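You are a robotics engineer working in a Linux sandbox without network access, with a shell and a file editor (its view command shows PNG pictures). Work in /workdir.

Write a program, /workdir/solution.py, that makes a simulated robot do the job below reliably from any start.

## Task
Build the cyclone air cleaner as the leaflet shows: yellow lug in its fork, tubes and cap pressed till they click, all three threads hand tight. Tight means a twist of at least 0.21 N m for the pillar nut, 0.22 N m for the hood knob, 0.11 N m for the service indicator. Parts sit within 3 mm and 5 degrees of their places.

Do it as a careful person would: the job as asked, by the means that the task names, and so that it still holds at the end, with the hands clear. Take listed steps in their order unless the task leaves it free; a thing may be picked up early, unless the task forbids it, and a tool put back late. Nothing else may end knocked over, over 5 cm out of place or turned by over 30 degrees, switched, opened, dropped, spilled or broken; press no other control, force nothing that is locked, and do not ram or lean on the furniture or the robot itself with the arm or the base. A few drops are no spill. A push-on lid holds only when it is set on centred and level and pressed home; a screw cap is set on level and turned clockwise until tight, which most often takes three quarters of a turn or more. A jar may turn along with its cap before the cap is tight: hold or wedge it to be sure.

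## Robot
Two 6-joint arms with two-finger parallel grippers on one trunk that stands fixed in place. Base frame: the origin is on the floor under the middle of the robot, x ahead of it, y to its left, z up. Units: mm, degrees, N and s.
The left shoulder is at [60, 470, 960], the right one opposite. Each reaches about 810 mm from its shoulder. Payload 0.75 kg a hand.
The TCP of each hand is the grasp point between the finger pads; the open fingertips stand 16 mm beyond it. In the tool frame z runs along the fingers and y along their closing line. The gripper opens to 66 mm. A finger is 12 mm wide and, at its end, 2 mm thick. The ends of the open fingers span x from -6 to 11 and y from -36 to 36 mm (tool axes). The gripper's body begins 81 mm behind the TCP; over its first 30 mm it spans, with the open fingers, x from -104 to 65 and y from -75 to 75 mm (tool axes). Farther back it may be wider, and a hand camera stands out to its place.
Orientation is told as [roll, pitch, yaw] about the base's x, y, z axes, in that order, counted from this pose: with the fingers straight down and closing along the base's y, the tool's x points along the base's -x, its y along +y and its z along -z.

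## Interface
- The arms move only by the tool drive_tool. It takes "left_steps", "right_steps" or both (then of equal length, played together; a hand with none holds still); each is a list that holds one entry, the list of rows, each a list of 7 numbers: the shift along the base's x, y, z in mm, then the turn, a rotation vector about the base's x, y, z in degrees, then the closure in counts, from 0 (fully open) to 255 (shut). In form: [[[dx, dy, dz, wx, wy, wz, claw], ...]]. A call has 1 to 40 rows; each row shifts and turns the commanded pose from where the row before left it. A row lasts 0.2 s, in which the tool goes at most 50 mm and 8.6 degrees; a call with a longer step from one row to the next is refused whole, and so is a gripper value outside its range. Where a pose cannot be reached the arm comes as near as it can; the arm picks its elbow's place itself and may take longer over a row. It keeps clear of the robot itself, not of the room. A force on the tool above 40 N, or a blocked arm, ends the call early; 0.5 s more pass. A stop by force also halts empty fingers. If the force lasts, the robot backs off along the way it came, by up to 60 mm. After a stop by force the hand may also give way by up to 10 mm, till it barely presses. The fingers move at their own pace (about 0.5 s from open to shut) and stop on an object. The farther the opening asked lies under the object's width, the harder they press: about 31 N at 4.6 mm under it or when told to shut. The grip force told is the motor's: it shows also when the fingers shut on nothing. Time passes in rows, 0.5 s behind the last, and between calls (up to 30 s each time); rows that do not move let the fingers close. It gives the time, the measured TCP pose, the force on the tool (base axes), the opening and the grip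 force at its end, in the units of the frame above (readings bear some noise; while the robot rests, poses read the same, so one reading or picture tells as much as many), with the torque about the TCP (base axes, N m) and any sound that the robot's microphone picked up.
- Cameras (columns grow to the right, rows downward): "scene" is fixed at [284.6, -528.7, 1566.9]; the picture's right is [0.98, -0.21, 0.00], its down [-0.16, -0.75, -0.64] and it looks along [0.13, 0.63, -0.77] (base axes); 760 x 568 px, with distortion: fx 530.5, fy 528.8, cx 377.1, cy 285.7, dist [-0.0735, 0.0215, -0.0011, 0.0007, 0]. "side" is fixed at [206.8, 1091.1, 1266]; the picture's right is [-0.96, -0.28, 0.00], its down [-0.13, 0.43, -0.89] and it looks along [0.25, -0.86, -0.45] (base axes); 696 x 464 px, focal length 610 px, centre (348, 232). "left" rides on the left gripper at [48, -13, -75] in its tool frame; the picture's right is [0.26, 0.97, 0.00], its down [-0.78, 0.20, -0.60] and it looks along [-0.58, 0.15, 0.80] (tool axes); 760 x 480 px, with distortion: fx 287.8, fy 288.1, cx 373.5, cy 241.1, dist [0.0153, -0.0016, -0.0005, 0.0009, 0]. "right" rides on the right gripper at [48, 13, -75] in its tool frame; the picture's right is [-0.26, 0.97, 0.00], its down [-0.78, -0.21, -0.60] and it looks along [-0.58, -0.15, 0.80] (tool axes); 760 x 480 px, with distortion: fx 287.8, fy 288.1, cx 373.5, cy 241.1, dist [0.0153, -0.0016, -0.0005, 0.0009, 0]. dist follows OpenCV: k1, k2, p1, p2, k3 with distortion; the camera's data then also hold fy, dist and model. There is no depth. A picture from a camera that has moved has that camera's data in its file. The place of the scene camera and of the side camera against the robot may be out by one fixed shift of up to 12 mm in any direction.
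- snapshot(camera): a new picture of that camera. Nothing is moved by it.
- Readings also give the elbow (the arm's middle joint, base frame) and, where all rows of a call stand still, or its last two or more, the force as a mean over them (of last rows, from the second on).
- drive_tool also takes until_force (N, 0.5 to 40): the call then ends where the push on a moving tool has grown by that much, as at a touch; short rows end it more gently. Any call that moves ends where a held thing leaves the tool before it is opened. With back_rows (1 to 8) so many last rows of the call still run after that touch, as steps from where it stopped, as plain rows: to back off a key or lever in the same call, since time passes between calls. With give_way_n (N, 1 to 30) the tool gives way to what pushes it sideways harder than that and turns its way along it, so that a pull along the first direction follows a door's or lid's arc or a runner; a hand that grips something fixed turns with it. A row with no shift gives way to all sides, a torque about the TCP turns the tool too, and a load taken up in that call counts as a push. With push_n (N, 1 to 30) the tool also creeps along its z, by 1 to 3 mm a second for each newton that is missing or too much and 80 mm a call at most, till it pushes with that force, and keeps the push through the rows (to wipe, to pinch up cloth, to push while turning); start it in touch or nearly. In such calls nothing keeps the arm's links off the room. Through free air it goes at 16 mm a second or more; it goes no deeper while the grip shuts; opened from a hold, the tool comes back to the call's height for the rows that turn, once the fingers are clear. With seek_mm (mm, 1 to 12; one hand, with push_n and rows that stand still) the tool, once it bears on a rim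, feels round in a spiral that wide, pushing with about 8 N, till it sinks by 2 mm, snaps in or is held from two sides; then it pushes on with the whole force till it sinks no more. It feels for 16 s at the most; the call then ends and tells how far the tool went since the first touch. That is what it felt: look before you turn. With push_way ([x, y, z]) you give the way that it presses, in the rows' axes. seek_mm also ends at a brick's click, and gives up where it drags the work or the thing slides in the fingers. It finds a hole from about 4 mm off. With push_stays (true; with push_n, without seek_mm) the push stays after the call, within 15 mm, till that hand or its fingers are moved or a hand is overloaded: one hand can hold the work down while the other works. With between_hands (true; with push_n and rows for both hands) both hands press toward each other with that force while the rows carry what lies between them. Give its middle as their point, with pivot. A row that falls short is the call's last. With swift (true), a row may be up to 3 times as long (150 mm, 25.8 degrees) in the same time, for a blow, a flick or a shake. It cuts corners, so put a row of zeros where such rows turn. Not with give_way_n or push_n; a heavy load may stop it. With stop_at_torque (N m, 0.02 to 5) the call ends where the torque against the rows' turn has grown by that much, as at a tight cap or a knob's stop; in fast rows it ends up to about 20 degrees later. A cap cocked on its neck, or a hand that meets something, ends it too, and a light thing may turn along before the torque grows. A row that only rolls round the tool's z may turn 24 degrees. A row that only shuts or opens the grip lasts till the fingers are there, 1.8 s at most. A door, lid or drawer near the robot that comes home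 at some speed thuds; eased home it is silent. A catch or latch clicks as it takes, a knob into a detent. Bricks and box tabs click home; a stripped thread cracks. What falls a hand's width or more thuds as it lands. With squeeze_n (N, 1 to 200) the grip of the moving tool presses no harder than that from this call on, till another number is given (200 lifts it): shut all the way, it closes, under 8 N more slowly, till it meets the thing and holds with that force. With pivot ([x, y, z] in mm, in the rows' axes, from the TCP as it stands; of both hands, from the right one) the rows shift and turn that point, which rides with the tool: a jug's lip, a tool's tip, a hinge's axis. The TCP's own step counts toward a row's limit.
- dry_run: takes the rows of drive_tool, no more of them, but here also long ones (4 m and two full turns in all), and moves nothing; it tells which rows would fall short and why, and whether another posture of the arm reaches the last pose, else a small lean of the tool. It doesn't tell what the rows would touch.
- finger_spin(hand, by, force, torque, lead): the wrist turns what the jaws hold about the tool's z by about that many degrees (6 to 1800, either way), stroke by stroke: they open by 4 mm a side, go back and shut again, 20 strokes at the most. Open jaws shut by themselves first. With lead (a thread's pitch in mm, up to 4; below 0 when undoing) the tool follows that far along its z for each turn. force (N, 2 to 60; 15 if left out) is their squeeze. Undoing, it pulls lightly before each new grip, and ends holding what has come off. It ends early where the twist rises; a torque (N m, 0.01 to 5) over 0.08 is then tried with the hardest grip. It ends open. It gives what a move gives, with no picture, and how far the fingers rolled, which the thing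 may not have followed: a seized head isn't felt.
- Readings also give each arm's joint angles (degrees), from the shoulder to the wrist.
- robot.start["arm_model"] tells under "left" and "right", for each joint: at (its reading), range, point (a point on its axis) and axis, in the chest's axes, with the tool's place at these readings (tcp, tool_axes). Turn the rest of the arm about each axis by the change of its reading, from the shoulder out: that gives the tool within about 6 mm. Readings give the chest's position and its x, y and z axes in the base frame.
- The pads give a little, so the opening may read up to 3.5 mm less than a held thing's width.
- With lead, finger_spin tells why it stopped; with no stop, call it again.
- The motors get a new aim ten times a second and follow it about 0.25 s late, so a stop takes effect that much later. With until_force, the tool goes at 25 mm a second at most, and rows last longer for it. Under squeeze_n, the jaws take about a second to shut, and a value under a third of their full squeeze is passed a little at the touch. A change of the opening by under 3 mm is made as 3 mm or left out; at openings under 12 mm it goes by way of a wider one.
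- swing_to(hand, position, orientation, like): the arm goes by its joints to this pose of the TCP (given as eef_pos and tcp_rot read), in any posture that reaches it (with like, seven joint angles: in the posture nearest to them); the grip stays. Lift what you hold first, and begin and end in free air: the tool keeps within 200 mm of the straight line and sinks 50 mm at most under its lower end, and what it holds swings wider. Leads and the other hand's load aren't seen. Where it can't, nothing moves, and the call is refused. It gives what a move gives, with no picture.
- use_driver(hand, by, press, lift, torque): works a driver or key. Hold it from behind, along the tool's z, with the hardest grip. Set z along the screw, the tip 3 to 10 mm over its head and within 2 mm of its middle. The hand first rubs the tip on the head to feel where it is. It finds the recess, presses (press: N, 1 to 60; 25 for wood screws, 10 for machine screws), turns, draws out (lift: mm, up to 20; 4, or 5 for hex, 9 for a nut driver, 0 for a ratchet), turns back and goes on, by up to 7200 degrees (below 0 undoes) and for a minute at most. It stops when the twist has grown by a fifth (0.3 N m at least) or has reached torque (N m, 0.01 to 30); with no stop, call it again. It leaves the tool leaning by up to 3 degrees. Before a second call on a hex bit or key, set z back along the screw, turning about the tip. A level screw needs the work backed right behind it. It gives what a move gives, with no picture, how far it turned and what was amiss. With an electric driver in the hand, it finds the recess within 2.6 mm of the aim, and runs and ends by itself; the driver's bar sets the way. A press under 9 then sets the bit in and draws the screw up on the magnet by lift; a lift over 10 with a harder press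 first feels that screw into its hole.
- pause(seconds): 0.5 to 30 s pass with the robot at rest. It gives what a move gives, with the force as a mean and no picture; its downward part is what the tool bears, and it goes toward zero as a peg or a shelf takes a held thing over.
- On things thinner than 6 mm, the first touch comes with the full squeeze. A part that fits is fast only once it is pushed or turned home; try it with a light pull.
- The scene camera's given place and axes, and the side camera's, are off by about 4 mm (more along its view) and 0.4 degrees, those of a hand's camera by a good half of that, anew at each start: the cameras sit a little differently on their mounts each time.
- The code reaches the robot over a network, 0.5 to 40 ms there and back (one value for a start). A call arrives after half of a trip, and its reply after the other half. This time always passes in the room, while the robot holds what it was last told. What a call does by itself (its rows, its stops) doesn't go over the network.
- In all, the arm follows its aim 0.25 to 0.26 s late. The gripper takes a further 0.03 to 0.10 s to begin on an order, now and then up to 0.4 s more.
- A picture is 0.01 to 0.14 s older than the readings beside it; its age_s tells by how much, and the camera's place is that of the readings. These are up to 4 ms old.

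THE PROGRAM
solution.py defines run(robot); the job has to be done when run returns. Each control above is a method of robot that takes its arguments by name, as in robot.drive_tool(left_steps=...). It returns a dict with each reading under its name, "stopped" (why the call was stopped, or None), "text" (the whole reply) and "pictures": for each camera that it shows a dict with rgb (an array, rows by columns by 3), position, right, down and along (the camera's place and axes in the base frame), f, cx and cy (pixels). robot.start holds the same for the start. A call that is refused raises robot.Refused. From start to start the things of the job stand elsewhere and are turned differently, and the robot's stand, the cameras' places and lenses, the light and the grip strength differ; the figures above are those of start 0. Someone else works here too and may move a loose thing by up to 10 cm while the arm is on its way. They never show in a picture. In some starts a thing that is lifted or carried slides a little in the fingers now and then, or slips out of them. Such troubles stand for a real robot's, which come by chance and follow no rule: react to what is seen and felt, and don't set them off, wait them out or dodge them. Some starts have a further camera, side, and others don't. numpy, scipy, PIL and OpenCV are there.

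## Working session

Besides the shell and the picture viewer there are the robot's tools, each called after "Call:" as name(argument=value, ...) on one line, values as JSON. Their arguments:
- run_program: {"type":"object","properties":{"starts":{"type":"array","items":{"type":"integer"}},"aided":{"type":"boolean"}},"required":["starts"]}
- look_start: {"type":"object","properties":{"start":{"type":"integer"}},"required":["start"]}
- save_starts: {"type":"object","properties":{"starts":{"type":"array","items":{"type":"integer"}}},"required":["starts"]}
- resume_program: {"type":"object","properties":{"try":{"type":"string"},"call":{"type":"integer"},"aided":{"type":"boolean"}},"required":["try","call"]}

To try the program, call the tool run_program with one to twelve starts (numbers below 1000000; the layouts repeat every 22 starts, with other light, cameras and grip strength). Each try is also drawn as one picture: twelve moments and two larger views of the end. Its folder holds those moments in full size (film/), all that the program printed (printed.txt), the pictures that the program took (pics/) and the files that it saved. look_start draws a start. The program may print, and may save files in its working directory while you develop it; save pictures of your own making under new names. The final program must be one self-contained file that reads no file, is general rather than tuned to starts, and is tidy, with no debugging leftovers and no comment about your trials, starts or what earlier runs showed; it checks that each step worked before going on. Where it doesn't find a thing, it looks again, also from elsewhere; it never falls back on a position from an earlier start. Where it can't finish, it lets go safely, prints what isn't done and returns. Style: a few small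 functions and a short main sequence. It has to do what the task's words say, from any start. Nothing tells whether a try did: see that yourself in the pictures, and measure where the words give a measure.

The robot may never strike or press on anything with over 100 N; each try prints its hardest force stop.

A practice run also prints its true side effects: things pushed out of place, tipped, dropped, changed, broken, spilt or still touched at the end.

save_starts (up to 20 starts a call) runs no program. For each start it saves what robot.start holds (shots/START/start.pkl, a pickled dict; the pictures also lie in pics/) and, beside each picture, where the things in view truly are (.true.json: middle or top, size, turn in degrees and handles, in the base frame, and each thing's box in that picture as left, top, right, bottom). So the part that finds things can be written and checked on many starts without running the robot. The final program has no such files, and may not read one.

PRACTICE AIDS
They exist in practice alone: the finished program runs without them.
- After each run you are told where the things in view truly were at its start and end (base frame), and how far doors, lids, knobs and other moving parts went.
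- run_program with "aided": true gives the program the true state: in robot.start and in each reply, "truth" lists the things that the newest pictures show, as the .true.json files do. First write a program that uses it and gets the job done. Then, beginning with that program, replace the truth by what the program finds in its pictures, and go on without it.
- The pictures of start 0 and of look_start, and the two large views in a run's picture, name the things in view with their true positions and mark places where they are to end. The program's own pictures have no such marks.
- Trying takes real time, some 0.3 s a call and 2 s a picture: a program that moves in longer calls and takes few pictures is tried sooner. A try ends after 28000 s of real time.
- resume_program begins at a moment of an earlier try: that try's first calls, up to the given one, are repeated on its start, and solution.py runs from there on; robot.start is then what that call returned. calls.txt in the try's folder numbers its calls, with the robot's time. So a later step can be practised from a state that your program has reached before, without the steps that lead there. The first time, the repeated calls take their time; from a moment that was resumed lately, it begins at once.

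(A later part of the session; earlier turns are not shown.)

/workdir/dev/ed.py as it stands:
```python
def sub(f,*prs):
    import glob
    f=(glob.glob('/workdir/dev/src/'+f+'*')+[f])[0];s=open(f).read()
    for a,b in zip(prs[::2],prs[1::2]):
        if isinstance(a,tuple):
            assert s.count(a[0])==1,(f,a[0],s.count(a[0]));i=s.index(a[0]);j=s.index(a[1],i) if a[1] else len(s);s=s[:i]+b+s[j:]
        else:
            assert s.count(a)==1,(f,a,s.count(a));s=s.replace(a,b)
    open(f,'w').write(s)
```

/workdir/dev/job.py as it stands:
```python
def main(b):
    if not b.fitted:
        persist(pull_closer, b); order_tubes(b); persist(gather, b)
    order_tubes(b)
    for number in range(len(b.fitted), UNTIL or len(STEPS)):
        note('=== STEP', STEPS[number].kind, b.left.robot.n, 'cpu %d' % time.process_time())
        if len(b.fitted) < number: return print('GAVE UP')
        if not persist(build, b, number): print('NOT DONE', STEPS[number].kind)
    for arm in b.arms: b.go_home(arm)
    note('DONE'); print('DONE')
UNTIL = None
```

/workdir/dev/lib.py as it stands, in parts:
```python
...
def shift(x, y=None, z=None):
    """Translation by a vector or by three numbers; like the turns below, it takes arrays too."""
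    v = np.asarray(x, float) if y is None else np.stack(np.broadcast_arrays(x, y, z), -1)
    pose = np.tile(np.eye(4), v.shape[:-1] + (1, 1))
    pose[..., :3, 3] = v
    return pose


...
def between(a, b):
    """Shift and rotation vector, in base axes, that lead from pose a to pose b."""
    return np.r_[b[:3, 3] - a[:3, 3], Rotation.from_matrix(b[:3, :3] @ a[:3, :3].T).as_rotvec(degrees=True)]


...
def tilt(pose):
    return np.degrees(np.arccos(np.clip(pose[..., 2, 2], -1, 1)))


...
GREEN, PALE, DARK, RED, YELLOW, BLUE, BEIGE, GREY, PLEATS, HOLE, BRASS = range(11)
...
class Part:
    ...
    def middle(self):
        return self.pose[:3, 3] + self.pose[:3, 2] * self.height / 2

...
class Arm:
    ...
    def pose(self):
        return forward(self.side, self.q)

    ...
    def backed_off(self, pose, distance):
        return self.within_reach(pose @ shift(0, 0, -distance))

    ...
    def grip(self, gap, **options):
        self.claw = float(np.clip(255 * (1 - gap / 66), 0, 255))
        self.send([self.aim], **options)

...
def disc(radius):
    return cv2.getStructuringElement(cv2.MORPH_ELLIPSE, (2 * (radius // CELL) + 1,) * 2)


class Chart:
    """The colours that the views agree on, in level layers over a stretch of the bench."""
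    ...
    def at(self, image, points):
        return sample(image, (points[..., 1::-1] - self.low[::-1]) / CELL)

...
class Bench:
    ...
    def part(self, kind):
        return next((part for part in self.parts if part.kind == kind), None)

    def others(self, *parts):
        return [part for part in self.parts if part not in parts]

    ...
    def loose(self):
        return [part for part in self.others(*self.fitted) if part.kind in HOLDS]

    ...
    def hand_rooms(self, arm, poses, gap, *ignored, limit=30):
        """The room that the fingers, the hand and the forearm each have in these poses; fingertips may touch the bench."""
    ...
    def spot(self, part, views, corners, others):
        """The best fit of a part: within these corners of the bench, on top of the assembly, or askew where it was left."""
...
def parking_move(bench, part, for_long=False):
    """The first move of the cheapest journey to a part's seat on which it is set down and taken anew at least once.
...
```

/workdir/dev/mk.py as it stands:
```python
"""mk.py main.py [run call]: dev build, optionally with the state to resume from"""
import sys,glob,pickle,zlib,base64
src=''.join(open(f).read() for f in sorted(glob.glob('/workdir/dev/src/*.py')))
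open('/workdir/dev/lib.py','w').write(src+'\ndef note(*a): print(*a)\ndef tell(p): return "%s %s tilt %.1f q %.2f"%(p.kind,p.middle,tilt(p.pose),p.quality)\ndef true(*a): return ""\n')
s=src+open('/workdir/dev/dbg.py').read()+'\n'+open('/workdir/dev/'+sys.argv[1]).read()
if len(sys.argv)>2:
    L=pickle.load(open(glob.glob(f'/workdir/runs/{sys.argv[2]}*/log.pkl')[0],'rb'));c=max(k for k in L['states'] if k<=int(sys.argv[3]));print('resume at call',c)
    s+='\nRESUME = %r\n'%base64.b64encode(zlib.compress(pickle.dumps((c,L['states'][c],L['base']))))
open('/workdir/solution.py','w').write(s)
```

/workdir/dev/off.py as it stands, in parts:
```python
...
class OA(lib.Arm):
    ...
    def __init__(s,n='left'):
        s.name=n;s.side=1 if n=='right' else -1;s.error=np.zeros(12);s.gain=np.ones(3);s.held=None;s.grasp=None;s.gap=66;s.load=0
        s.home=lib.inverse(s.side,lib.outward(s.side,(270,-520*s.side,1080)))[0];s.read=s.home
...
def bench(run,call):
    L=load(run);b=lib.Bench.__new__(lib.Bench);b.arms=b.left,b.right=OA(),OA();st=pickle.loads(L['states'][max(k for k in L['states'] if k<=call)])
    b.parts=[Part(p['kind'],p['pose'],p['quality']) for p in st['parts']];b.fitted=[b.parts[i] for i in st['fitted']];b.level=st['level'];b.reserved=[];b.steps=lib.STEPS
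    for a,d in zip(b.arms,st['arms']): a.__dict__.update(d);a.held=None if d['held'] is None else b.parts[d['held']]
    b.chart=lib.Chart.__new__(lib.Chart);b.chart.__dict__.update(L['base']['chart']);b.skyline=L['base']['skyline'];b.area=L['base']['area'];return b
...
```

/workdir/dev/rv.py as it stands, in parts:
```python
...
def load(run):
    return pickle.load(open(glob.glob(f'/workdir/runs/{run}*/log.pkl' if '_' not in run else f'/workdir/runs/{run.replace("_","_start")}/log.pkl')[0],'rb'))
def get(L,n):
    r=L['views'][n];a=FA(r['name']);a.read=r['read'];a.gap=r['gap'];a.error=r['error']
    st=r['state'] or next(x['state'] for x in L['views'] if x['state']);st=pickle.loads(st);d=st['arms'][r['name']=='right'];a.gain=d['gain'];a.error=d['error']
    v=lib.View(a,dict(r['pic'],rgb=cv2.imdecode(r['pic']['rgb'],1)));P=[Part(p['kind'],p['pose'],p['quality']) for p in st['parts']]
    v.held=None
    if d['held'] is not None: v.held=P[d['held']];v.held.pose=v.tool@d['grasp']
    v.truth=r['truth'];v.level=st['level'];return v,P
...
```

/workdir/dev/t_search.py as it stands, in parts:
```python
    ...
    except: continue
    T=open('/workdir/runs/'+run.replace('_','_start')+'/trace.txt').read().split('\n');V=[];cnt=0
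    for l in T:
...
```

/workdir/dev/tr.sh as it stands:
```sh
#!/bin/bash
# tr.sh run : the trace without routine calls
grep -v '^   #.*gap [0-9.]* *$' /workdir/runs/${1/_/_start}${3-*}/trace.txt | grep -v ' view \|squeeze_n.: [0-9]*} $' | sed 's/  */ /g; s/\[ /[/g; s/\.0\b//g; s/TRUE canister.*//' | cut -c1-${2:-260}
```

Call:
run_program(starts=[48,49,50,51,52,53,54,55,56,57,58,65], aided=true)

```text
start 48: the program ran to its end; ended at 775 s after 652 calls; force stops 1, the hardest at 43 N; side effects: cy pillar is still touched; picture: runs/049_start48/film.png
truly, at the start (base frame, mm): cleaner canister middle [556.0, 197.0, 794.0], turned 135.0 degrees; safety element middle [363.0, 512.0, 769.0], turned -33.0 degrees; main element middle [427.0, 665.0, 782.0], turned -97.0 degrees; sealing washer middle [383.0, -150.0, 768.0], turned -90.0 degrees; cyclone head middle [638.0, 475.0, 786.0], turned 167.0 degrees; rain hood middle [615.0, -65.0, 758.0], turned -90.0 degrees; pillar nut middle [329.0, -300.0, 749.0], turned -92.0 degrees; hood knob middle [616.0, -298.0, 758.0], turned -88.0 degrees; service indicator middle [317.0, -160.0, 754.0], turned 178.0 degrees; transit cap middle [565.0, -291.0, 747.0], turned 11.0 degrees; swirl tube middle [512.0, -166.0, 752.0], turned -26.0 degrees; swirl tube middle [385.0, -93.0, 773.0], turned -112.0 degrees; swirl tube middle [310.0, 218.0, 752.0], turned -177.0 degrees; swirl tube middle [352.0, 278.0, 752.0], turned -115.0 degrees; swirl tube middle [315.0, 142.0, 753.0], turned 27.0 degrees; swirl tube middle [644.0, -185.0, 753.0], turned -101.0 degrees
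truly, at the end (base frame, mm): cleaner canister middle [512.0, 313.0, 794.0], turned 138.0 degrees; safety element middle [510.0, 311.0, 777.0], turned -50.0 degrees; main element middle [510.0, 312.0, 790.0], turned -138.0 degrees; sealing washer middle [510.0, 311.0, 834.0], turned -162.0 degrees; cyclone head middle [638.0, 475.0, 786.0], turned 167.0 degrees; rain hood middle [615.0, -65.0, 758.0], turned -90.0 degrees; pillar nut middle [499.0, 342.0, 887.0], turned 67.0 degrees; hood knob middle [616.0, -298.0, 758.0], turned -88.0 degrees; service indicator middle [595.0, 236.0, 799.0], turned -112.0 degrees; transit cap middle [428.0, 384.0, 798.0], turned 139.0 degrees; swirl tube middle [512.0, -166.0, 752.0], turned -26.0 degrees; swirl tube middle [385.0, -93.0, 773.0], turned -112.0 degrees; swirl tube middle [310.0, 218.0, 752.0], turned -177.0 degrees; swirl tube middle [352.0, 278.0, 752.0], turned -115.0 degrees; swirl tube middle [315.0, 142.0, 753.0], turned 27.0 degrees; swirl tube middle [644.0, -185.0, 753.0], turned -101.0 degrees
Trouble: the nut missed its seat.
Trouble: the nut missed its seat.
Trouble: the nut missed its seat.
Trouble: the nut missed its seat.
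Trouble: the nut missed its seat.
Trouble: the nut missed its seat.
Trouble: the nut missed its seat.
NOT DONE nut
GAVE UP

start 49: the program ran to its end; ended at 1868 s after 1541 calls; force stops 0; side effects: none; picture: runs/049_start49/film.png
truly, at the start (base frame, mm): cleaner canister middle [537.0, 150.0, 794.0], turned -90.0 degrees; safety element middle [399.0, 415.0, 769.0], turned 126.0 degrees; main element middle [377.0, 266.0, 782.0], turned -23.0 degrees; sealing washer middle [383.0, -200.0, 768.0], turned -90.0 degrees; cyclone head middle [630.0, 482.0, 786.0], turned -121.0 degrees; rain hood middle [615.0, -115.0, 758.0], turned -90.0 degrees; pillar nut middle [501.0, -223.0, 750.0], turned 49.0 degrees; hood knob middle [574.0, -314.0, 751.0], turned -13.0 degrees; service indicator middle [327.0, -305.0, 754.0], turned -14.0 degrees; transit cap middle [641.0, -255.0, 747.0], turned -50.0 degrees; swirl tube middle [653.0, 113.0, 752.0], turned 125.0 degrees; swirl tube middle [370.0, 2.0, 752.0], turned -90.0 degrees; swirl tube middle [401.0, 103.0, 752.0], turned -158.0 degrees; swirl tube middle [353.0, 67.0, 752.0], turned -13.0 degrees; swirl tube middle [423.0, 22.0, 753.0], turned -125.0 degrees; swirl tube middle [317.0, -51.0, 753.0], turned 16.0 degrees
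truly, at the end (base frame, mm): cleaner canister middle [474.0, 322.0, 794.0], turned -95.0 degrees; safety element middle [477.0, 322.0, 777.0], turned 110.0 degrees; main element middle [478.0, 321.0, 790.0], turned -16.0 degrees; sealing washer middle [477.0, 321.0, 834.0], turned 18.0 degrees; cyclone head middle [472.0, 323.0, 864.0], turned -95.0 degrees; rain hood middle [477.0, 322.0, 914.0], turned 35.0 degrees; pillar nut middle [477.0, 322.0, 890.0], turned 163.0 degrees; hood knob middle [477.0, 322.0, 943.0], turned -144.0 degrees; service indicator middle [486.0, 434.0, 799.0], turned 47.0 degrees; transit cap middle [468.0, 212.0, 798.0], turned -81.0 degrees; swirl tube middle [481.0, 369.0, 877.0], turned 73.0 degrees; swirl tube middle [439.0, 349.0, 877.0], turned 158.0 degrees; swirl tube middle [474.0, 276.0, 877.0], turned -92.0 degrees; swirl tube middle [520.0, 343.0, 877.0], turned 88.0 degrees; swirl tube middle [516.0, 296.0, 877.0], turned -83.0 degrees; swirl tube middle [435.0, 302.0, 877.0], turned -145.0 degrees
DONE

start 50: the program ran to its end; ended at 1646 s after 1394 calls; force stops 0; side effects: none; picture: runs/049_start50/film.png
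truly, at the start (base frame, mm): cleaner canister middle [522.0, 196.0, 794.0], turned -74.0 degrees; safety element middle [420.0, 405.0, 769.0], turned 65.0 degrees; main element middle [434.0, 546.0, 782.0], turned 19.0 degrees; sealing washer middle [333.0, -150.0, 768.0], turned -89.0 degrees; cyclone head middle [615.0, 507.0, 786.0], turned 80.0 degrees; rain hood middle [548.0, -61.0, 758.0], turned -90.0 degrees; pillar nut middle [442.0, 58.0, 752.0], turned -69.0 degrees; hood knob middle [573.0, -243.0, 751.0], turned -20.0 degrees; service indicator middle [481.0, -263.0, 754.0], turned 74.0 degrees; transit cap middle [345.0, -316.0, 747.0], turned 135.0 degrees; swirl tube middle [279.0, -17.0, 752.0], turned -176.0 degrees; swirl tube middle [271.0, 62.0, 752.0], turned -3.0 degrees; swirl tube middle [358.0, 201.0, 752.0], turned -55.0 degrees; swirl tube middle [352.0, 287.0, 752.0], turned -99.0 degrees; swirl tube middle [375.0, 85.0, 752.0], turned -72.0 degrees; swirl tube middle [618.0, -179.0, 753.0], turned 144.0 degrees
truly, at the end (base frame, mm): cleaner canister middle [482.0, 234.0, 794.0], turned -77.0 degrees; safety element middle [485.0, 235.0, 777.0], turned -47.0 degrees; main element middle [486.0, 236.0, 790.0], turned -18.0 degrees; sealing washer middle [485.0, 235.0, 834.0], turned -7.0 degrees; cyclone head middle [480.0, 234.0, 864.0], turned -77.0 degrees; rain hood middle [485.0, 234.0, 914.0], turned -3.0 degrees; pillar nut middle [485.0, 235.0, 890.0], turned 94.0 degrees; hood knob middle [485.0, 235.0, 943.0], turned 130.0 degrees; service indicator middle [459.0, 345.0, 799.0], turned 32.0 degrees; transit cap middle [510.0, 128.0, 798.0], turned 30.0 degrees; swirl tube middle [474.0, 281.0, 877.0], turned 137.0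 degrees; swirl tube middle [450.0, 203.0, 877.0], turned -117.0 degrees; swirl tube middle [519.0, 267.0, 877.0], turned 96.0 degrees; swirl tube middle [495.0, 189.0, 877.0], turned -104.0 degrees; swirl tube middle [530.0, 221.0, 877.0], turned 86.0 degrees; swirl tube middle [440.0, 248.0, 877.0], turned -88.0 degrees
Trouble: the safety element slipped out of the fingers.
Trouble: the safety element slipped out of the fingers.
Trouble: the hood slipped out of the fingers.
DONE

start 51: the program ran to its end; ended at 1634 s after 1377 calls; force stops 3, the hardest at 42 N; side effects: none; picture: runs/049_start51/film.png
truly, at the start (base frame, mm): cleaner canister middle [603.0, 150.0, 794.0], turned 113.0 degrees; safety element middle [419.0, 259.0, 769.0], turned -1.0 degrees; main element middle [443.0, 522.0, 782.0], turned 164.0 degrees; sealing washer middle [400.0, -218.0, 760.0], turned -76.0 degrees; cyclone head middle [641.0, 436.0, 786.0], turned 84.0 degrees; rain hood middle [585.0, -112.0, 758.0], turned -93.0 degrees; pillar nut middle [346.0, 36.0, 751.0], turned 74.0 degrees; hood knob middle [328.0, -198.0, 751.0], turned -22.0 degrees; service indicator middle [329.0, -63.0, 754.0], turned -174.0 degrees; transit cap middle [628.0, -266.0, 747.0], turned -94.0 degrees; swirl tube middle [306.0, -317.0, 752.0], turned -151.0 degrees; swirl tube middle [457.0, -319.0, 752.0], turned -20.0 degrees; swirl tube middle [387.0, 190.0, 752.0], turned 77.0 degrees; swirl tube middle [522.0, -257.0, 752.0], turned -40.0 degrees; swirl tube middle [397.0, -318.0, 753.0], turned -130.0 degrees; swirl tube middle [580.0, -336.0, 753.0], turned -160.0 degrees
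truly, at the end (base frame, mm): cleaner canister middle [482.0, 253.0, 794.0], turned 104.0 degrees; safety element middle [479.0, 253.0, 777.0], turned -7.0 degrees; main element middle [479.0, 252.0, 790.0], turned 121.0 degrees; sealing washer middle [479.0, 253.0, 834.0], turned -93.0 degrees; cyclone head middle [484.0, 254.0, 864.0], turned 105.0 degrees; rain hood middle [479.0, 252.0, 914.0], turned 143.0 degrees; pillar nut middle [479.0, 253.0, 890.0], turned 19.0 degrees; hood knob middle [479.0, 253.0, 943.0], turned 165.0 degrees; service indicator middle [507.0, 143.0, 799.0], turned -137.0 degrees; transit cap middle [452.0, 359.0, 798.0], turned -49.0 degrees; swirl tube middle [491.0, 207.0, 877.0], turned 42.0 degrees; swirl tube middle [467.0, 298.0, 877.0], turned 120.0 degrees; swirl tube middle [525.0, 240.0, 877.0], turned 88.0 degrees; swirl tube middle [446.0, 219.0, 877.0], turned -123.0 degrees; swirl tube middle [513.0, 286.0, 877.0], turned 88.0 degrees; swirl tube middle [434.0, 265.0, 877.0], turned 152.0 degrees
DONE

start 52: the program ran to its end; ended at 1585 s after 1318 calls; force stops 0; side effects: none; picture: runs/049_start52/film.png
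truly, at the start (base frame, mm): cleaner canister middle [579.0, 226.0, 794.0], turned -74.0 degrees; safety element middle [367.0, 458.0, 769.0], turned 131.0 degrees; main element middle [401.0, 588.0, 782.0], turned 51.0 degrees; sealing washer middle [412.0, -207.0, 760.0], turned -85.0 degrees; cyclone head middle [610.0, 512.0, 786.0], turned -17.0 degrees; rain hood middle [615.0, -65.0, 758.0], turned -90.0 degrees; pillar nut middle [313.0, -2.0, 751.0], turned -166.0 degrees; hood knob middle [606.0, -238.0, 751.0], turned -150.0 degrees; service indicator middle [335.0, -66.0, 754.0], turned 4.0 degrees; transit cap middle [512.0, -315.0, 747.0], turned 106.0 degrees; swirl tube middle [506.0, -16.0, 752.0], turned 16.0 degrees; swirl tube middle [332.0, -119.0, 752.0], turned 173.0 degrees; swirl tube middle [421.0, 78.0, 752.0], turned 35.0 degrees; swirl tube middle [363.0, 159.0, 752.0], turned -131.0 degrees; swirl tube middle [497.0, -131.0, 753.0], turned 165.0 degrees; swirl tube middle [322.0, -214.0, 753.0], turned 94.0 degrees
truly, at the end (base frame, mm): cleaner canister middle [502.0, 258.0, 794.0], turned -74.0 degrees; safety element middle [505.0, 259.0, 777.0], turned 108.0 degrees; main element middle [505.0, 259.0, 790.0], turned -2.0 degrees; sealing washer middle [506.0, 259.0, 834.0], turned -122.0 degrees; cyclone head middle [501.0, 257.0, 864.0], turned -75.0 degrees; rain hood middle [505.0, 259.0, 914.0], turned 44.0 degrees; pillar nut middle [505.0, 259.0, 890.0], turned -35.0 degrees; hood knob middle [505.0, 259.0, 943.0], turned -101.0 degrees; service indicator middle [474.0, 368.0, 799.0], turned 24.0 degrees; transit cap middle [535.0, 153.0, 798.0], turned 9.0 degrees; swirl tube middle [539.0, 292.0, 877.0], turned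 84.0 degrees; swirl tube middle [472.0, 225.0, 877.0], turned -123.0 degrees; swirl tube middle [517.0, 213.0, 877.0], turned -104.0 degrees; swirl tube middle [551.0, 246.0, 877.0], turned 88.0 degrees; swirl tube middle [460.0, 271.0, 877.0], turned 152.0 degrees; swirl tube middle [493.0, 304.0, 877.0], turned 139.0 degrees
DONE

start 53: the program ran to its end; ended at 1965 s after 1505 calls; force stops 0; side effects: none; picture: runs/049_start53/film.png
truly, at the start (base frame, mm): cleaner canister middle [538.0, 310.0, 794.0], turned -168.0 degrees; safety element middle [411.0, 137.0, 769.0], turned 80.0 degrees; main element middle [294.0, 361.0, 782.0], turned 107.0 degrees; sealing washer middle [333.0, -150.0, 768.0], turned -90.0 degrees; cyclone head middle [574.0, 553.0, 786.0], turned -7.0 degrees; rain hood middle [565.0, -65.0, 758.0], turned -90.0 degrees; pillar nut middle [449.0, -212.0, 750.0], turned 154.0 degrees; hood knob middle [487.0, -274.0, 751.0], turned 57.0 degrees; service indicator middle [365.0, -279.0, 754.0], turned -98.0 degrees; transit cap middle [562.0, -280.0, 747.0], turned 164.0 degrees; swirl tube middle [298.0, 196.0, 752.0], turned -48.0 degrees; swirl tube middle [600.0, 106.0, 752.0], turned 7.0 degrees; swirl tube middle [269.0, -81.0, 752.0], turned -3.0 degrees; swirl tube middle [268.0, -6.0, 752.0], turned 111.0 degrees; swirl tube middle [300.0, 60.0, 753.0], turned 92.0 degrees; swirl tube middle [434.0, 64.0, 753.0], turned -140.0 degrees
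truly, at the end (base frame, mm): cleaner canister middle [492.0, 349.0, 794.0], turned -167.0 degrees; safety element middle [493.0, 346.0, 777.0], turned 111.0 degrees; main element middle [494.0, 346.0, 790.0], turned 120.0 degrees; sealing washer middle [493.0, 346.0, 834.0], turned -87.0 degrees; cyclone head middle [492.0, 352.0, 864.0], turned -167.0 degrees; rain hood middle [493.0, 347.0, 914.0], turned -78.0 degrees; pillar nut middle [493.0, 346.0, 890.0], turned 109.0 degrees; hood knob middle [493.0, 346.0, 943.0], turned 56.0 degrees; service indicator middle [603.0, 372.0, 799.0], turned 98.0 degrees; transit cap middle [386.0, 321.0, 798.0], turned -164.0 degrees; swirl tube middle [448.0, 336.0, 877.0], turned -90.0 degrees; swirl tube middle [507.0, 392.0, 877.0], turned 111.0 degrees; swirl tube middle [461.0, 381.0, 877.0], turned 157.0 degrees; swirl tube middle [526.0, 313.0, 877.0], turned -75.0 degrees; swirl tube middle [539.0, 358.0, 877.0], turned 97.0 degrees; swirl tube middle [480.0, 302.0, 877.0], turned -104.0 degrees
Trouble: the indicator slipped out of the fingers.
Trouble: the nut slipped out of the fingers.
Trouble: the nut slipped out of the fingers.
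DONE

start 54: the program ran to its end; ended at 1181 s after 971 calls; force stops 0; side effects: none; picture: runs/049_start54/film.png
truly, at the start (base frame, mm): cleaner canister middle [586.0, 238.0, 794.0], turned -174.0 degrees; safety element middle [374.0, 327.0, 769.0], turned -119.0 degrees; main element middle [397.0, 464.0, 782.0], turned -18.0 degrees; sealing washer middle [396.0, -191.0, 760.0], turned -79.0 degrees; cyclone head middle [612.0, 484.0, 786.0], turned -163.0 degrees; rain hood middle [623.0, 23.0, 758.0], turned -66.0 degrees; pillar nut middle [399.0, 142.0, 751.0], turned 119.0 degrees; hood knob middle [411.0, -20.0, 769.0], turned 117.0 degrees; service indicator middle [330.0, -246.0, 754.0], turned 92.0 degrees; transit cap middle [642.0, -147.0, 747.0], turned -171.0 degrees; swirl tube middle [324.0, -40.0, 752.0], turned -143.0 degrees; swirl tube middle [311.0, 44.0, 752.0], turned -175.0 degrees; swirl tube middle [426.0, 74.0, 752.0], turned -16.0 degrees; swirl tube middle [503.0, -313.0, 752.0], turned -75.0 degrees; swirl tube middle [370.0, 195.0, 752.0], turned 162.0 degrees; swirl tube middle [379.0, -279.0, 753.0], turned -163.0 degrees
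truly, at the end (base frame, mm): cleaner canister middle [458.0, 269.0, 794.0], turned -179.0 degrees; safety element middle [458.0, 266.0, 777.0], turned -128.0 degrees; main element middle [459.0, 265.0, 790.0], turned -53.0 degrees; sealing washer middle [458.0, 266.0, 834.0], turned 67.0 degrees; cyclone head middle [458.0, 270.0, 864.0], turned -180.0 degrees; rain hood middle [623.0, 23.0, 758.0], turned -66.0 degrees; pillar nut middle [458.0, 266.0, 890.0], turned 8.0 degrees; hood knob middle [411.0, -20.0, 769.0], turned 117.0 degrees; service indicator middle [571.0, 267.0, 799.0], turned 85.0 degrees; transit cap middle [348.0, 265.0, 798.0], turned -120.0 degrees; swirl tube middle [435.0, 225.0, 877.0], turned -105.0 degrees; swirl tube middle [482.0, 306.0, 877.0], turned -42.0 degrees; swirl tube middle [482.0, 225.0, 877.0], turned -98.0 degrees; swirl tube middle [503.0, -313.0, 752.0], turned -75.0 degrees; swirl tube middle [505.0, 265.0, 877.0], turned 83.0 degrees; swirl tube middle [410.0, -338.0, 752.0], turned -141.0 degrees
p))
  File "solution.py", line 1150, in spot
    found += Chart(views, deck, stud - 150, stud + 150).find(part.kind, others)
             ~~~~~^^^^^^^^^^^^^^^^^^^^^^^^^^^^^^^^^^^^^
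  File "solution.py", line 788, in __init__
    self.bench = cv2.fillConvexPoly(0 * self.bare, cv2.convexHull(cv2.findNonZero(self.bare)), 1)
                                                   ~~~~~~~~~~~~~~^^^^^^^^^^^^^^^^^^^^^^^^^^^^
cv2.error: OpenCV(4.12.0) /io/opencv/modules/imgproc/src/convhull.cpp:143: error: (-215:Assertion failed) total >= 0 && (depth == CV_32F || depth == CV_32S) in function 'convexHull'

start 55: the program ran to its end; ended at 1640 s after 1349 calls; force stops 0; side effects: none; picture: runs/049_start55/film.png
truly, at the start (base frame, mm): cleaner canister middle [555.0, 144.0, 794.0], turned -121.0 degrees; safety element middle [364.0, 215.0, 769.0], turned 89.0 degrees; main element middle [348.0, 454.0, 782.0], turned 169.0 degrees; sealing washer middle [333.0, -200.0, 768.0], turned -90.0 degrees; cyclone head middle [549.0, 414.0, 786.0], turned 86.0 degrees; rain hood middle [565.0, -115.0, 758.0], turned -90.0 degrees; pillar nut middle [447.0, -184.0, 750.0], turned 38.0 degrees; hood knob middle [285.0, 70.0, 751.0], turned -101.0 degrees; service indicator middle [341.0, -341.0, 754.0], turned -152.0 degrees; transit cap middle [598.0, -265.0, 747.0], turned -104.0 degrees; swirl tube middle [514.0, -229.0, 752.0], turned 158.0 degrees; swirl tube middle [443.0, -345.0, 752.0], turned -19.0 degrees; swirl tube middle [284.0, 19.0, 752.0], turned 118.0 degrees; swirl tube middle [326.0, 134.0, 752.0], turned 102.0 degrees; swirl tube middle [395.0, -92.0, 773.0], turned -90.0 degrees; swirl tube middle [449.0, -68.0, 752.0], turned 171.0 degrees
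truly, at the end (base frame, mm): cleaner canister middle [472.0, 171.0, 794.0], turned -131.0 degrees; safety element middle [474.0, 168.0, 777.0], turned 88.0 degrees; main element middle [474.0, 169.0, 790.0], turned 139.0 degrees; sealing washer middle [474.0, 169.0, 834.0], turned 49.0 degrees; cyclone head middle [471.0, 171.0, 864.0], turned -131.0 degrees; rain hood middle [474.0, 169.0, 914.0], turned -15.0 degrees; pillar nut middle [474.0, 169.0, 890.0], turned 159.0 degrees; hood knob middle [474.0, 169.0, 943.0], turned -22.0 degrees; service indicator middle [548.0, 254.0, 799.0], turned 53.0 degrees; transit cap middle [402.0, 86.0, 798.0], turned 26.0 degrees; swirl tube middle [428.0, 177.0, 877.0], turned 119.0 degrees; swirl tube middle [459.0, 212.0, 877.0], turned 118.0 degrees; swirl tube middle [444.0, 132.0, 877.0], turned 151.0 degrees; swirl tube middle [521.0, 159.0, 877.0], turned 82.0 degrees; swirl tube middle [490.0, 123.0, 877.0], turned -87.0 degrees; swirl tube middle [505.0, 203.0, 877.0], turned 82.0 degrees
DONE

start 56: the program ran to its end; ended at 1504 s after 1240 calls; force stops 0; side effects: none; picture: runs/049_start56/film.png
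truly, at the start (base frame, mm): cleaner canister middle [567.0, 196.0, 794.0], turned 101.0 degrees; safety element middle [367.0, 411.0, 769.0], turned -49.0 degrees; main element middle [431.0, 537.0, 782.0], turned -25.0 degrees; sealing washer middle [383.0, -150.0, 768.0], turned -90.0 degrees; cyclone head middle [602.0, 481.0, 786.0], turned 14.0 degrees; rain hood middle [593.0, -76.0, 758.0], turned -90.0 degrees; pillar nut middle [447.0, -150.0, 803.0], turned -90.0 degrees; hood knob middle [513.0, -270.0, 751.0], turned 137.0 degrees; service indicator middle [446.0, -294.0, 754.0], turned 165.0 degrees; transit cap middle [527.0, -213.0, 747.0], turned -161.0 degrees; swirl tube middle [375.0, 116.0, 752.0], turned 43.0 degrees; swirl tube middle [325.0, -93.0, 753.0], turned -38.0 degrees; swirl tube middle [386.0, -284.0, 752.0], turned 87.0 degrees; swirl tube middle [419.0, 208.0, 752.0], turned 32.0 degrees; swirl tube middle [603.0, -215.0, 752.0], turned 141.0 degrees; swirl tube middle [388.0, 71.0, 752.0], turned 70.0 degrees
truly, at the end (base frame, mm): cleaner canister middle [495.0, 262.0, 794.0], turned 100.0 degrees; safety element middle [492.0, 262.0, 777.0], turned -64.0 degrees; main element middle [493.0, 261.0, 790.0], turned -64.0 degrees; sealing washer middle [492.0, 262.0, 834.0], turned 60.0 degrees; cyclone head middle [497.0, 262.0, 864.0], turned 100.0 degrees; rain hood middle [493.0, 261.0, 914.0], turned -111.0 degrees; pillar nut middle [492.0, 262.0, 890.0], turned -164.0 degrees; hood knob middle [492.0, 262.0, 943.0], turned -135.0 degrees; service indicator middle [512.0, 151.0, 799.0], turned -151.0 degrees; transit cap middle [472.0, 370.0, 798.0], turned 20.0 degrees; swirl tube middle [501.0, 215.0, 877.0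], turned -107.0 degrees; swirl tube middle [457.0, 231.0, 877.0], turned -127.0 degrees; swirl tube middle [484.0, 308.0, 877.0], turned 123.0 degrees; swirl tube middle [537.0, 246.0, 877.0], turned 84.0 degrees; swirl tube middle [448.0, 277.0, 877.0], turned -135.0 degrees; swirl tube middle [528.0, 292.0, 877.0], turned 8.0 degrees
DONE

start 57: the program ran to its end; ended at 1495 s after 1213 calls; force stops 0; side effects: none; picture: runs/049_start57/film.png
truly, at the start (base frame, mm): cleaner canister middle [600.0, 209.0, 794.0], turned 129.0 degrees; safety element middle [365.0, 405.0, 769.0], turned -82.0 degrees; main element middle [405.0, 604.0, 782.0], turned -167.0 degrees; sealing washer middle [383.0, -150.0, 768.0], turned -90.0 degrees; cyclone head middle [640.0, 574.0, 786.0], turned -27.0 degrees; rain hood middle [597.0, -67.0, 758.0], turned -90.0 degrees; pillar nut middle [412.0, -303.0, 751.0], turned -171.0 degrees; hood knob middle [318.0, -30.0, 751.0], turned 39.0 degrees; service indicator middle [352.0, -276.0, 754.0], turned 12.0 degrees; transit cap middle [522.0, -240.0, 747.0], turned -65.0 degrees; swirl tube middle [316.0, 54.0, 752.0], turned -89.0 degrees; swirl tube middle [597.0, -272.0, 752.0], turned 110.0 degrees; swirl tube middle [401.0, 127.0, 752.0], turned 134.0 degrees; swirl tube middle [409.0, 294.0, 752.0], turned 116.0 degrees; swirl tube middle [623.0, -193.0, 753.0], turned -72.0 degrees; swirl tube middle [391.0, 53.0, 752.0], turned -86.0 degrees
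truly, at the end (base frame, mm): cleaner canister middle [522.0, 392.0, 794.0], turned 129.0 degrees; safety element middle [519.0, 390.0, 777.0], turned -85.0 degrees; main element middle [520.0, 390.0, 790.0], turned 161.0 degrees; sealing washer middle [520.0, 390.0, 834.0], turned 85.0 degrees; cyclone head middle [524.0, 393.0, 864.0], turned 128.0 degrees; rain hood middle [519.0, 389.0, 914.0], turned 0.0 degrees; pillar nut middle [519.0, 390.0, 890.0], turned 176.0 degrees; hood knob middle [519.0, 390.0, 943.0], turned 157.0 degrees; service indicator middle [590.0, 301.0, 799.0], turned -143.0 degrees; transit cap middle [451.0, 476.0, 798.0], turned 52.0 degrees; swirl tube middle [549.0, 353.0, 877.0], turned -80.0 degrees; swirl tube middle [473.0, 383.0, 877.0], turned -36.0 degrees; swirl tube middle [566.0, 397.0, 877.0], turned 101.0 degrees; swirl tube middle [537.0, 434.0, 877.0], turned 101.0 degrees; swirl tube middle [491.0, 427.0, 877.0], turned 152.0 degrees; swirl tube middle [502.0, 346.0, 877.0], turned -101.0 degrees
Trouble: the tube slipped out of the fingers.
DONE

start 58: the program ran to its end; ended at 1653 s after 1333 calls; force stops 0; side effects: none; picture: runs/049_start58/film.png
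truly, at the start (base frame, mm): cleaner canister middle [435.0, 191.0, 794.0], turned -87.0 degrees; safety element middle [634.0, 119.0, 769.0], turned 54.0 degrees; main element middle [367.0, 515.0, 782.0], turned 18.0 degrees; sealing washer middle [388.0, -189.0, 760.0], turned -110.0 degrees; cyclone head middle [653.0, 384.0, 786.0], turned 102.0 degrees; rain hood middle [562.0, -204.0, 758.0], turned -88.0 degrees; pillar nut middle [598.0, -76.0, 751.0], turned -168.0 degrees; hood knob middle [485.0, -379.0, 751.0], turned -132.0 degrees; service indicator middle [283.0, -253.0, 759.0], turned 179.0 degrees; transit cap middle [380.0, -425.0, 747.0], turned 17.0 degrees; swirl tube middle [558.0, -344.0, 752.0], turned 113.0 degrees; swirl tube middle [459.0, -152.0, 752.0], turned -3.0 degrees; swirl tube middle [258.0, -102.0, 752.0], turned -145.0 degrees; swirl tube middle [273.0, -22.0, 752.0], turned 125.0 degrees; swirl tube middle [266.0, 62.0, 753.0], turned -7.0 degrees; swirl tube middle [279.0, -303.0, 753.0], turned 144.0 degrees
truly, at the end (base frame, mm): cleaner canister middle [433.0, 197.0, 794.0], turned -87.0 degrees; safety element middle [436.0, 197.0, 777.0], turned 141.0 degrees; main element middle [437.0, 197.0, 790.0], turned -31.0 degrees; sealing washer middle [436.0, 197.0, 834.0], turned -65.0 degrees; cyclone head middle [431.0, 196.0, 864.0], turned -87.0 degrees; rain hood middle [436.0, 196.0, 914.0], turned 20.0 degrees; pillar nut middle [436.0, 197.0, 890.0], turned -29.0 degrees; hood knob middle [436.0, 197.0, 943.0], turned 69.0 degrees; service indicator middle [430.0, 310.0, 799.0], turned 20.0 degrees; transit cap middle [441.0, 87.0, 798.0], turned -15.0 degrees; swirl tube middle [394.0, 217.0, 877.0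], turned -164.0 degrees; swirl tube middle [397.0, 171.0, 877.0], turned 155.0 degrees; swirl tube middle [476.0, 222.0, 877.0], turned 165.0 degrees; swirl tube middle [438.0, 149.0, 877.0], turned -95.0 degrees; swirl tube middle [478.0, 175.0, 877.0], turned 20.0 degrees; swirl tube middle [434.0, 243.0, 877.0], turned 61.0 degrees
DONE

start 65: the program ran to its end; ended at 3958 s after 1974 calls; force stops 0; side effects: none; picture: runs/049_start65/film.png
truly, at the start (base frame, mm): cleaner canister middle [537.0, 200.0, 794.0], turned -90.0 degrees; safety element middle [406.0, 331.0, 769.0], turned -144.0 degrees; main element middle [395.0, 472.0, 782.0], turned -31.0 degrees; sealing washer middle [397.0, -183.0, 760.0], turned -120.0 degrees; cyclone head middle [573.0, 490.0, 786.0], turned 105.0 degrees; rain hood middle [604.0, -69.0, 758.0], turned -91.0 degrees; pillar nut middle [514.0, -283.0, 751.0], turned -8.0 degrees; hood knob middle [453.0, -186.0, 769.0], turned 9.0 degrees; service indicator middle [318.0, -37.0, 754.0], turned 101.0 degrees; transit cap middle [582.0, -204.0, 747.0], turned -74.0 degrees; swirl tube middle [333.0, 102.0, 752.0], turned 85.0 degrees; swirl tube middle [447.0, -301.0, 752.0], turned 93.0 degrees; swirl tube middle [331.0, -272.0, 752.0], turned -155.0 degrees; swirl tube middle [684.0, 96.0, 752.0], turned 113.0 degrees; swirl tube middle [320.0, 188.0, 752.0], turned -137.0 degrees; swirl tube middle [419.0, 146.0, 753.0], turned 170.0 degrees
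truly, at the end (base frame, mm): cleaner canister middle [481.0, 245.0, 794.0], turned -87.0 degrees; safety element middle [485.0, 245.0, 777.0], turned -150.0 degrees; main element middle [485.0, 245.0, 790.0], turned -48.0 degrees; sealing washer middle [485.0, 245.0, 834.0], turned 166.0 degrees; cyclone head middle [479.0, 245.0, 864.0], turned -86.0 degrees; rain hood middle [604.0, -69.0, 758.0], turned -91.0 degrees; pillar nut middle [484.0, 245.0, 890.0], turned 52.0 degrees; hood knob middle [454.0, -186.0, 769.0], turned 9.0 degrees; service indicator middle [478.0, 358.0, 799.0], turned 10.0 degrees; transit cap middle [491.0, 135.0, 798.0], turned -160.0 degrees; swirl tube middle [488.0, 198.0, 877.0], turned -104.0 degrees; swirl tube middle [447.0, -301.0, 752.0], turned 93.0 degrees; swirl tube middle [331.0, -272.0, 752.0], turned -155.0 degrees; swirl tube middle [657.0, 115.0, 752.0], turned 112.0 degrees; swirl tube middle [523.0, 272.0, 877.0], turned 106.0 degrees; swirl tube middle [527.0, 225.0, 877.0], turned 77.0 degrees
Trouble: the safety element slipped out of the fingers.
Trouble: the tube can't be picked up.
Trouble: the tube can't be picked up.
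Trouble: the tube can't be picked up.
Trouble: the tube can't be picked up.
Trouble: the tube can't be picked up.
Trouble: the tube can't be picked up.
Trouble: the tube can't be picked up.
NOT DONE tube
GAVE UP
```

```bash
cd /workdir/dev; ./tr.sh 049_48 230 | awk '/STEP.*nut/,0' | head -34
```

```text
=== STEP nut 404 cpu 122
FETCH nut [326.6 -304. 750.9] tilt 97 yaw 33.8 q 0.35 cost inf lean 0
PARK nut [326.6 -304. 750.9] tilt 97 yaw 33.8 q 0.35 right cost 16.9 lean 120 skew 0 ends 0 [426.8 67.7 754.9] tilt 97
 hover q 0.27 [-1.4 -1. -0.4] TRUE nut [329, -300, 749] yaw -92 tilt 99
 gap 28.9 grasp off [0.1 -0. -2.2 0.1 -0. -0. ]
in hand q 0.28 0.45 [-1.2 -0.1 -0.4 -0. -0.1 0.1] [1.9 0.6 -7. 0.1 -5.1 -0.2] nut [437.5 120.9 797.8] tilt 101 yaw -56.4 q 0.45 TRUE nut [434, 125, 794] yaw 143 tilt 102
 down [1.8 3.2 6.4 0.7 -0.4 -0. ] [-5. -4.9 6.3]
FETCH nut [437.8 123.2 755.4] tilt 96.2 yaw -40.8 q 0.35 cost inf lean 0
PARK nut [437.8 123.2 755.4] tilt 96.2 yaw -40.8 q 0.35 left cost 6.7 lean 38 skew 0 ends 0 [436. 636. 740.3] tilt 0
 #427 522s drive l 6 [-13.1 -73.3 -48.4] p [453.3 160. 830.8] F [3. -2. 2.] Mz -0.05 gap 65.6 {'stopped': 'stopped in row 6 (left hand): the force on the tool passed its limit at 43 N (the readings are from after the stop); the co
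 hover q 0.30 [4. 1.5 -1. ] TRUE nut [441, 127, 750] yaw 26 tilt 97
FETCH nut [441.8 124.7 754.4] tilt 92 yaw -14.3 q 0.35 cost inf lean 0
PARK nut [441.8 124.7 754.4] tilt 92 yaw -14.3 q 0.35 left cost 6.4 lean 38 skew 0 ends 0 [436. 636. 740.3] tilt 0
 hover q 0.52 [1. 0.6 -1.7] TRUE nut [441, 127, 750] yaw 26 tilt 97
 gap 29.1 grasp off [0. -0.5 -0.3 0.1 0.1 0. ]
in hand q 0.18 0.30 [0.7 -0.1 0.8 -0.2 0.2 -0.2] [-1.5 0.3 2.9 0.1 -2.1 0.1] nut [436.7 636.2 833.3] tilt 3.1 yaw -170.2 q 0.30 TRUE nut [429, 642, 832] yaw 32 tilt 5
 down [0.5 1. 1.8 -0.1 -0.1 -0. ] [-4. -1.2 4.6]
FETCH nut [436.4 637.1 795.7] tilt 0.1 yaw -170 q 0.35 cost 0.4 lean 0
 hover q 0.44 [-0.6 -1.1 -0.7] TRUE nut [431, 642, 793] yaw 32 tilt 0
 gap 28.8 grasp off [1.4 0.2 1.4 -0.1 0.1 -0.2]
in hand q 0.42 0.46 [-0.1 0.1 -0.2 -0.2 -0.5 -0. ] [-0. 0.1 -0.6 -0.4 -1.2 -0. ] nut [499.9 334.3 932. ] tilt 1.2 yaw -124.9 q 0.42 TRUE nut [497, 343, 932] yaw 77 tilt 2
 follow canister q 0.09 [2.7 -0. -3.7]
 lowered [0.5 -0.1 -11.2 -0.1 0. 0.1] wanted -11 [1.4 0. 0.9] 28.8
TROUBLE the nut missed its seat
in hand q 0.37 0.40 [0. 0.1 -0. -0.1 -0.1 -0. ] [-0.1 0.3 0.4 -0.3 -0.3 -0. ] nut [434.6 96.6 834.8] tilt 0.1 yaw 120.1 q 0.37 TRUE nut [434, 101, 835] yaw -38 tilt 2
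 down [0.2 -0.5 -0.8 -0.1 -0.1 0. ] [-3. 2.8 0.2]
FETCH nut [436.1 95.6 793.1] tilt 0.1 yaw 120 q 0.35 cost 0.4 lean 0
 hover q 0.41 [-0.9 0.1 -0.9] TRUE nut [434, 101, 793] yaw -38 tilt 0
 gap 29.4 grasp off [0.6 0.7 -0. -0. 0. -0.2]
in hand q 0.42 0.46 [-0.1 0.1 -0.2 -0.2 -0.4 -0. ] [0.1 0. -1.2 -0.2 -0.9 -0. ] nut [503.4 333.1 948.5] tilt 1 yaw -134.7 q 0.42 TRUE nut [500, 342, 948] yaw 67 tilt 3
 follow canister q 0.08 [2.6 -0.1 -3.7]
 lowered [-1.1 0.1 -12. 0.1 0.2 -0.1] wanted -11 [-1.3 -0.5 -0.7] 29.4
TROUBLE the nut missed its seat
in hand q 0.41 0.44 [0. 0.1 -0.2 -0.1 -0.1 -0. ] [0.3 0.1 -1. -0.1 -0.1 0. ] nut [470.3 132. 834.7] tilt 0.4 yaw 119.9 q 0.41 TRUE nut [470, 137, 835] yaw -38 tilt 2
```

```bash
cd /workdir/dev; ./tr.sh 049_54 200 | tail -22 | head -10; echo ======; ./tr.sh 049_65 170 | grep -n 'PARK tube \[6\|SEARCH tube\|PULL\|FETCH tube \[6' | head -12;  ./tr.sh 049_65 190 | awk '/PULL/,/STEP cap/' | grep -v flip | head -24
```

```text
 if not make_way(bench, parts[0], detour):
 ~~~~~~~~^^^^^^^^^^^^^^^^^^^^^^^^^
 File "solution.py", line 1513, in make_way
 park(bench, move)
 ~~~~^^^^^^^^^^^^^
 File "solution.py", line 1474, in park
 if take(bench, move):
 ~~~~^^^^^^^^^^^^^
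 File "solution.py", line 1424, in take
 bench.search(part)
======
20:PULL cost 4.2 [-53.6 45. ] sway 0 ['safety element', 'tube']
27:PULL cost 4.2 [-53.6 45. ] sway 0 ['safety element', 'tube']
43:PARK tube [685.8 100. 752.3] tilt 89.5 yaw -157.9 q 0.62 left cost 28.4 lean 90 skew 24 ends 1 [645.6 374.8 752.3] tilt 90
47:SEARCH tube [688.1 103.3 752.2] tilt 90 yaw 33.6 q 0.60 TRUE tube [686, 99, 752] yaw 114 tilt 90
48:PARK tube [688.1 103.3 752.2] tilt 90 yaw 33.6 q 0.60 left cost 32.7 lean 45 skew -48 ends 0 [664. 576. 738.8] tilt 0
52:SEARCH tube [658.9 120. 752.3] tilt 89.7 yaw -174.9 q 0.63 TRUE tube [657, 115, 752] yaw 112 tilt 90
219:FETCH tube [658.9 120. 752.3] tilt 89.7 yaw -174.9 q 0.63 cost inf lean 0
220:SEARCH tube [659. 119.8 752.2] tilt 90 yaw -172.5 q 0.61 TRUE tube [657, 115, 752] yaw 112 tilt 90
221:FETCH tube [659. 119.8 752.2] tilt 90 yaw -172.5 q 0.61 cost inf lean 0
222:SEARCH tube [658.9 119.9 752.3] tilt 89.6 yaw -177.4 q 0.59 TRUE tube [657, 115, 752] yaw 112 tilt 90
223:FETCH tube [658.9 119.9 752.3] tilt 89.6 yaw -177.4 q 0.59 cost inf lean 0
224:SEARCH tube [659.2 119.7 752.2] tilt 90 yaw 83.1 q 0.63 TRUE tube [657, 115, 752] yaw 112 tilt 90
PULL cost 4.2 [-53.6 45. ] sway 0 ['safety element', 'tube']
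PARK safety element [406.3 333.4 767.8] tilt 0 yaw -1.6 q 0.50 left cost 4.7 lean 0 skew 0 ends 0 [460. 564. 738.8] tilt 0
 hover q 0.48 [0.3 0.8 -0.3] TRUE safety element [406, 331, 769] yaw -144 tilt 0
 gap 50.9 grasp off [1.1 -0.6 0. 0.1 0.2 -0.3]
 #72 108s swing l p [409.1 332.1 889.8] F [0. 0. 0.] Mz 0.01 gap 0 {'stopped': 'stopped (left hand): the held thing left the tool; the commanded pose is now the measured one', 'stopped (left
TROUBLE the safety element slipped out of the fingers
SEARCH safety element [403.1 336.8 767.9] tilt 0.1 yaw 0.7 q 0.51 TRUE safety element [403, 334, 769] yaw -144 tilt 0
PULL cost 4.2 [-53.6 45. ] sway 0 ['safety element', 'tube']
PARK safety element [403.1 336.8 767.9] tilt 0.1 yaw 0.7 q 0.51 left cost 4.7 lean 0 skew 0 ends 0 [460. 564. 738.8] tilt 0
 hover q 0.49 [0.4 0.5 -0.2] TRUE safety element [403, 334, 769] yaw -144 tilt 0
 gap 50.6 grasp off [-0.7 0.5 0.4 0. 0.1 -0.1]
in hand q 0.58 0.57 [0. 0.4 -0.1 0.2 -0.3 0. ] [0. 0.4 -0.1 0.2 -0.3 -0. ] safety element [464.3 564.7 809.9] tilt 1.2 yaw 29.7 q 0.58 TRUE safety element [466, 561, 811] yaw -115 tilt 1
 down [0.3 0.5 -0. 0.2 -0.1 -0.1] [0.2 0.9 4.9]
PARK tube [420.8 148.3 752.4] tilt 89.3 yaw -85.1 q 0.45 left cost 7.2 lean 75 skew 0 ends 0 [328.5 568.1 752.3] tilt 90
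 hover q 0.57 [0.5 0.9 -0.5] TRUE tube [419, 146, 753] yaw 170 tilt 90
 gap 25.9 grasp off [0.2 -0.1 1.2 0.1 0.1 0.2]
in hand q 0.44 0.52 [-0.4 0.4 -0.6 0. -0.2 -0.1] [-0.3 0.4 -1.4 0.1 -0.7 -0.2] tube [343.9 590. 793.2] tilt 88.6 yaw 37.9 q 0.52 TRUE tube [347, 588, 794] yaw -150 tilt 89
 down [-0.2 -0.2 0.8 -0.1 0.2 -0.2] [-0.1 0.7 5.6]
 follow canister q 0.56 [-0.4 0.4 -0.1]
 follow canister q 0.52 [1.7 3. 3.5]
PARK tube [685.8 100. 752.3] tilt 89.5 yaw -157.9 q 0.62 left cost 28.4 lean 90 skew 24 ends 1 [645.6 374.8 752.3] tilt 90
 hover q 0.54 [0.2 1. -1.4] TRUE tube [684, 96, 752] yaw 113 tilt 90
 gap 49.7 grasp off [2.2 -2.3 0.1 0.1 0.2 -0. ]
SEARCH tube [688.1 103.3 752.2] tilt 90 yaw 33.6 q 0.60 TRUE tube [686, 99, 752] yaw 114 tilt 90
```

```bash
cd /workdir/dev; export OMP_NUM_THREADS=1 OPENBLAS_NUM_THREADS=1; cat > e.py <<'E'
from ed import sub
sub('55','def __init__(self, views, level, low, high):','def __init__(self, views, level, low, high, whole=None):',
('        self.bare = cv2','    def at('),'''        if whole:
            self.bench = whole.at(whole.bench, self.cells)
        else:
            bare = cv2.morphologyEx(np.uint8(self.layers[0][GREEN] > 0.5), cv2.MORPH_OPEN, disc(5))
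            self.bench = cv2.fillConvexPoly(0 * bare, cv2.convexHull(cv2.findNonZero(bare)), 1)

''','''"""The colours that the views agree on, in level layers over a stretch of the bench."""''','''"""The colours that the views agree on, in level layers over the whole bench or a stretch of it."""''')
sub('60','chart = Chart(views, self.level, *corners)\n        found','chart = Chart(views, self.level, *corners, self.chart)\n        found',
'stud + 150).find','stud + 150, self.chart).find')
E
python e.py; python mk.py job.py; cat > t_x.py <<'E'
from off import *
import re
b=bench('049_48',426);a=b.left;nut=b.part('nut')
m=lib.parking_move(b,nut);pose=nut.pose@m.grip
for d in (0,25,50,75,100,135): print(d,a.backed_off(pose,d)[:3,3],b.hand_rooms(a,a.backed_off(pose,d),66,nut))
b=bench('049_65',175);t=min(b.loose(),key=lambda p:norm(p.middle-[657,115,752]));m=lib.parking_move(b,t,True);print(t.middle,m.cost,m.skew,m.grip[2,1],lib.tilt(m.grip@lib.DOWN))
for run in ('049_49','049_50','049_52'):
    L=load(run);T=open('/workdir/runs/'+run.replace('_','_start')+'/trace.txt').read().split('\n');V=[];done=set()
    for l in T:
        if ' view ' in l: V.append((int(l.split()[0][1:]),int(l.split()[-1])))
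        k=l[8:12]
        if l.startswith('SEATED?') and k in ('wash','head','hood') and k not in done:
            done.add(k);b=bench(run,V[-1][0]+4);views=[get(L,n)[0] for _,n in V[-2:]];c=b.part('canister');pl=c.middle[:2]
            c0=c.pose;c.pose=lib.shift(30,20,0)@c0
            s=b.spot(c,views,(pl-280,pl+280),b.others(c,*b.fitted));print(run,k,'%.2f'%s.quality,lib.between(c0,s.pose).round())
E
python t_x.py
```

```text
0 [431.87  89.97 768.77] [ 30.     6.94  24.83 107.98  11.43]
25 [435.5  110.91 781.94] [ 30.    -4.33  30.   213.32  24.6 ]
50 [439.13 131.85 795.1 ] [ 30.   -10.18  26.93 318.66  37.76]
75 [442.76 152.79 808.27] [ 30.    -4.46  30.   424.    50.93]
100 [446.39 173.73 821.44] [ 28.65 -10.17  30.   529.34  64.1 ]
135 [451.47 203.04 839.87] [ 21.05  -4.25  30.   676.82  82.53]
[688.07 103.32 752.23] 29.087123741963783 24 -1.0 90.00000000000001
049_49 wash 0.31 [ 0. -0.  0. -0. -0.  0.]
049_49 head 0.00 [30. 20.  0.  0.  0.  0.]
049_49 hood 0.00 [30. 20.  0.  0.  0.  0.]
049_50 wash 0.35 [-0.  0.  0.  0.  0. -0.]
049_50 head 0.16 [  4. -19.   2.   1.   0.   0.]
049_50 hood 0.00 [30. 20.  0.  0.  0.  0.]
049_52 wash 0.32 [ 0. -0.  0.  0. -0. -0.]
049_52 head 0.18 [-1. -0.  1. -0. -0. -0.]
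049_52 hood 0.00 [30. 20.  0.  0.  0.  0.]
```

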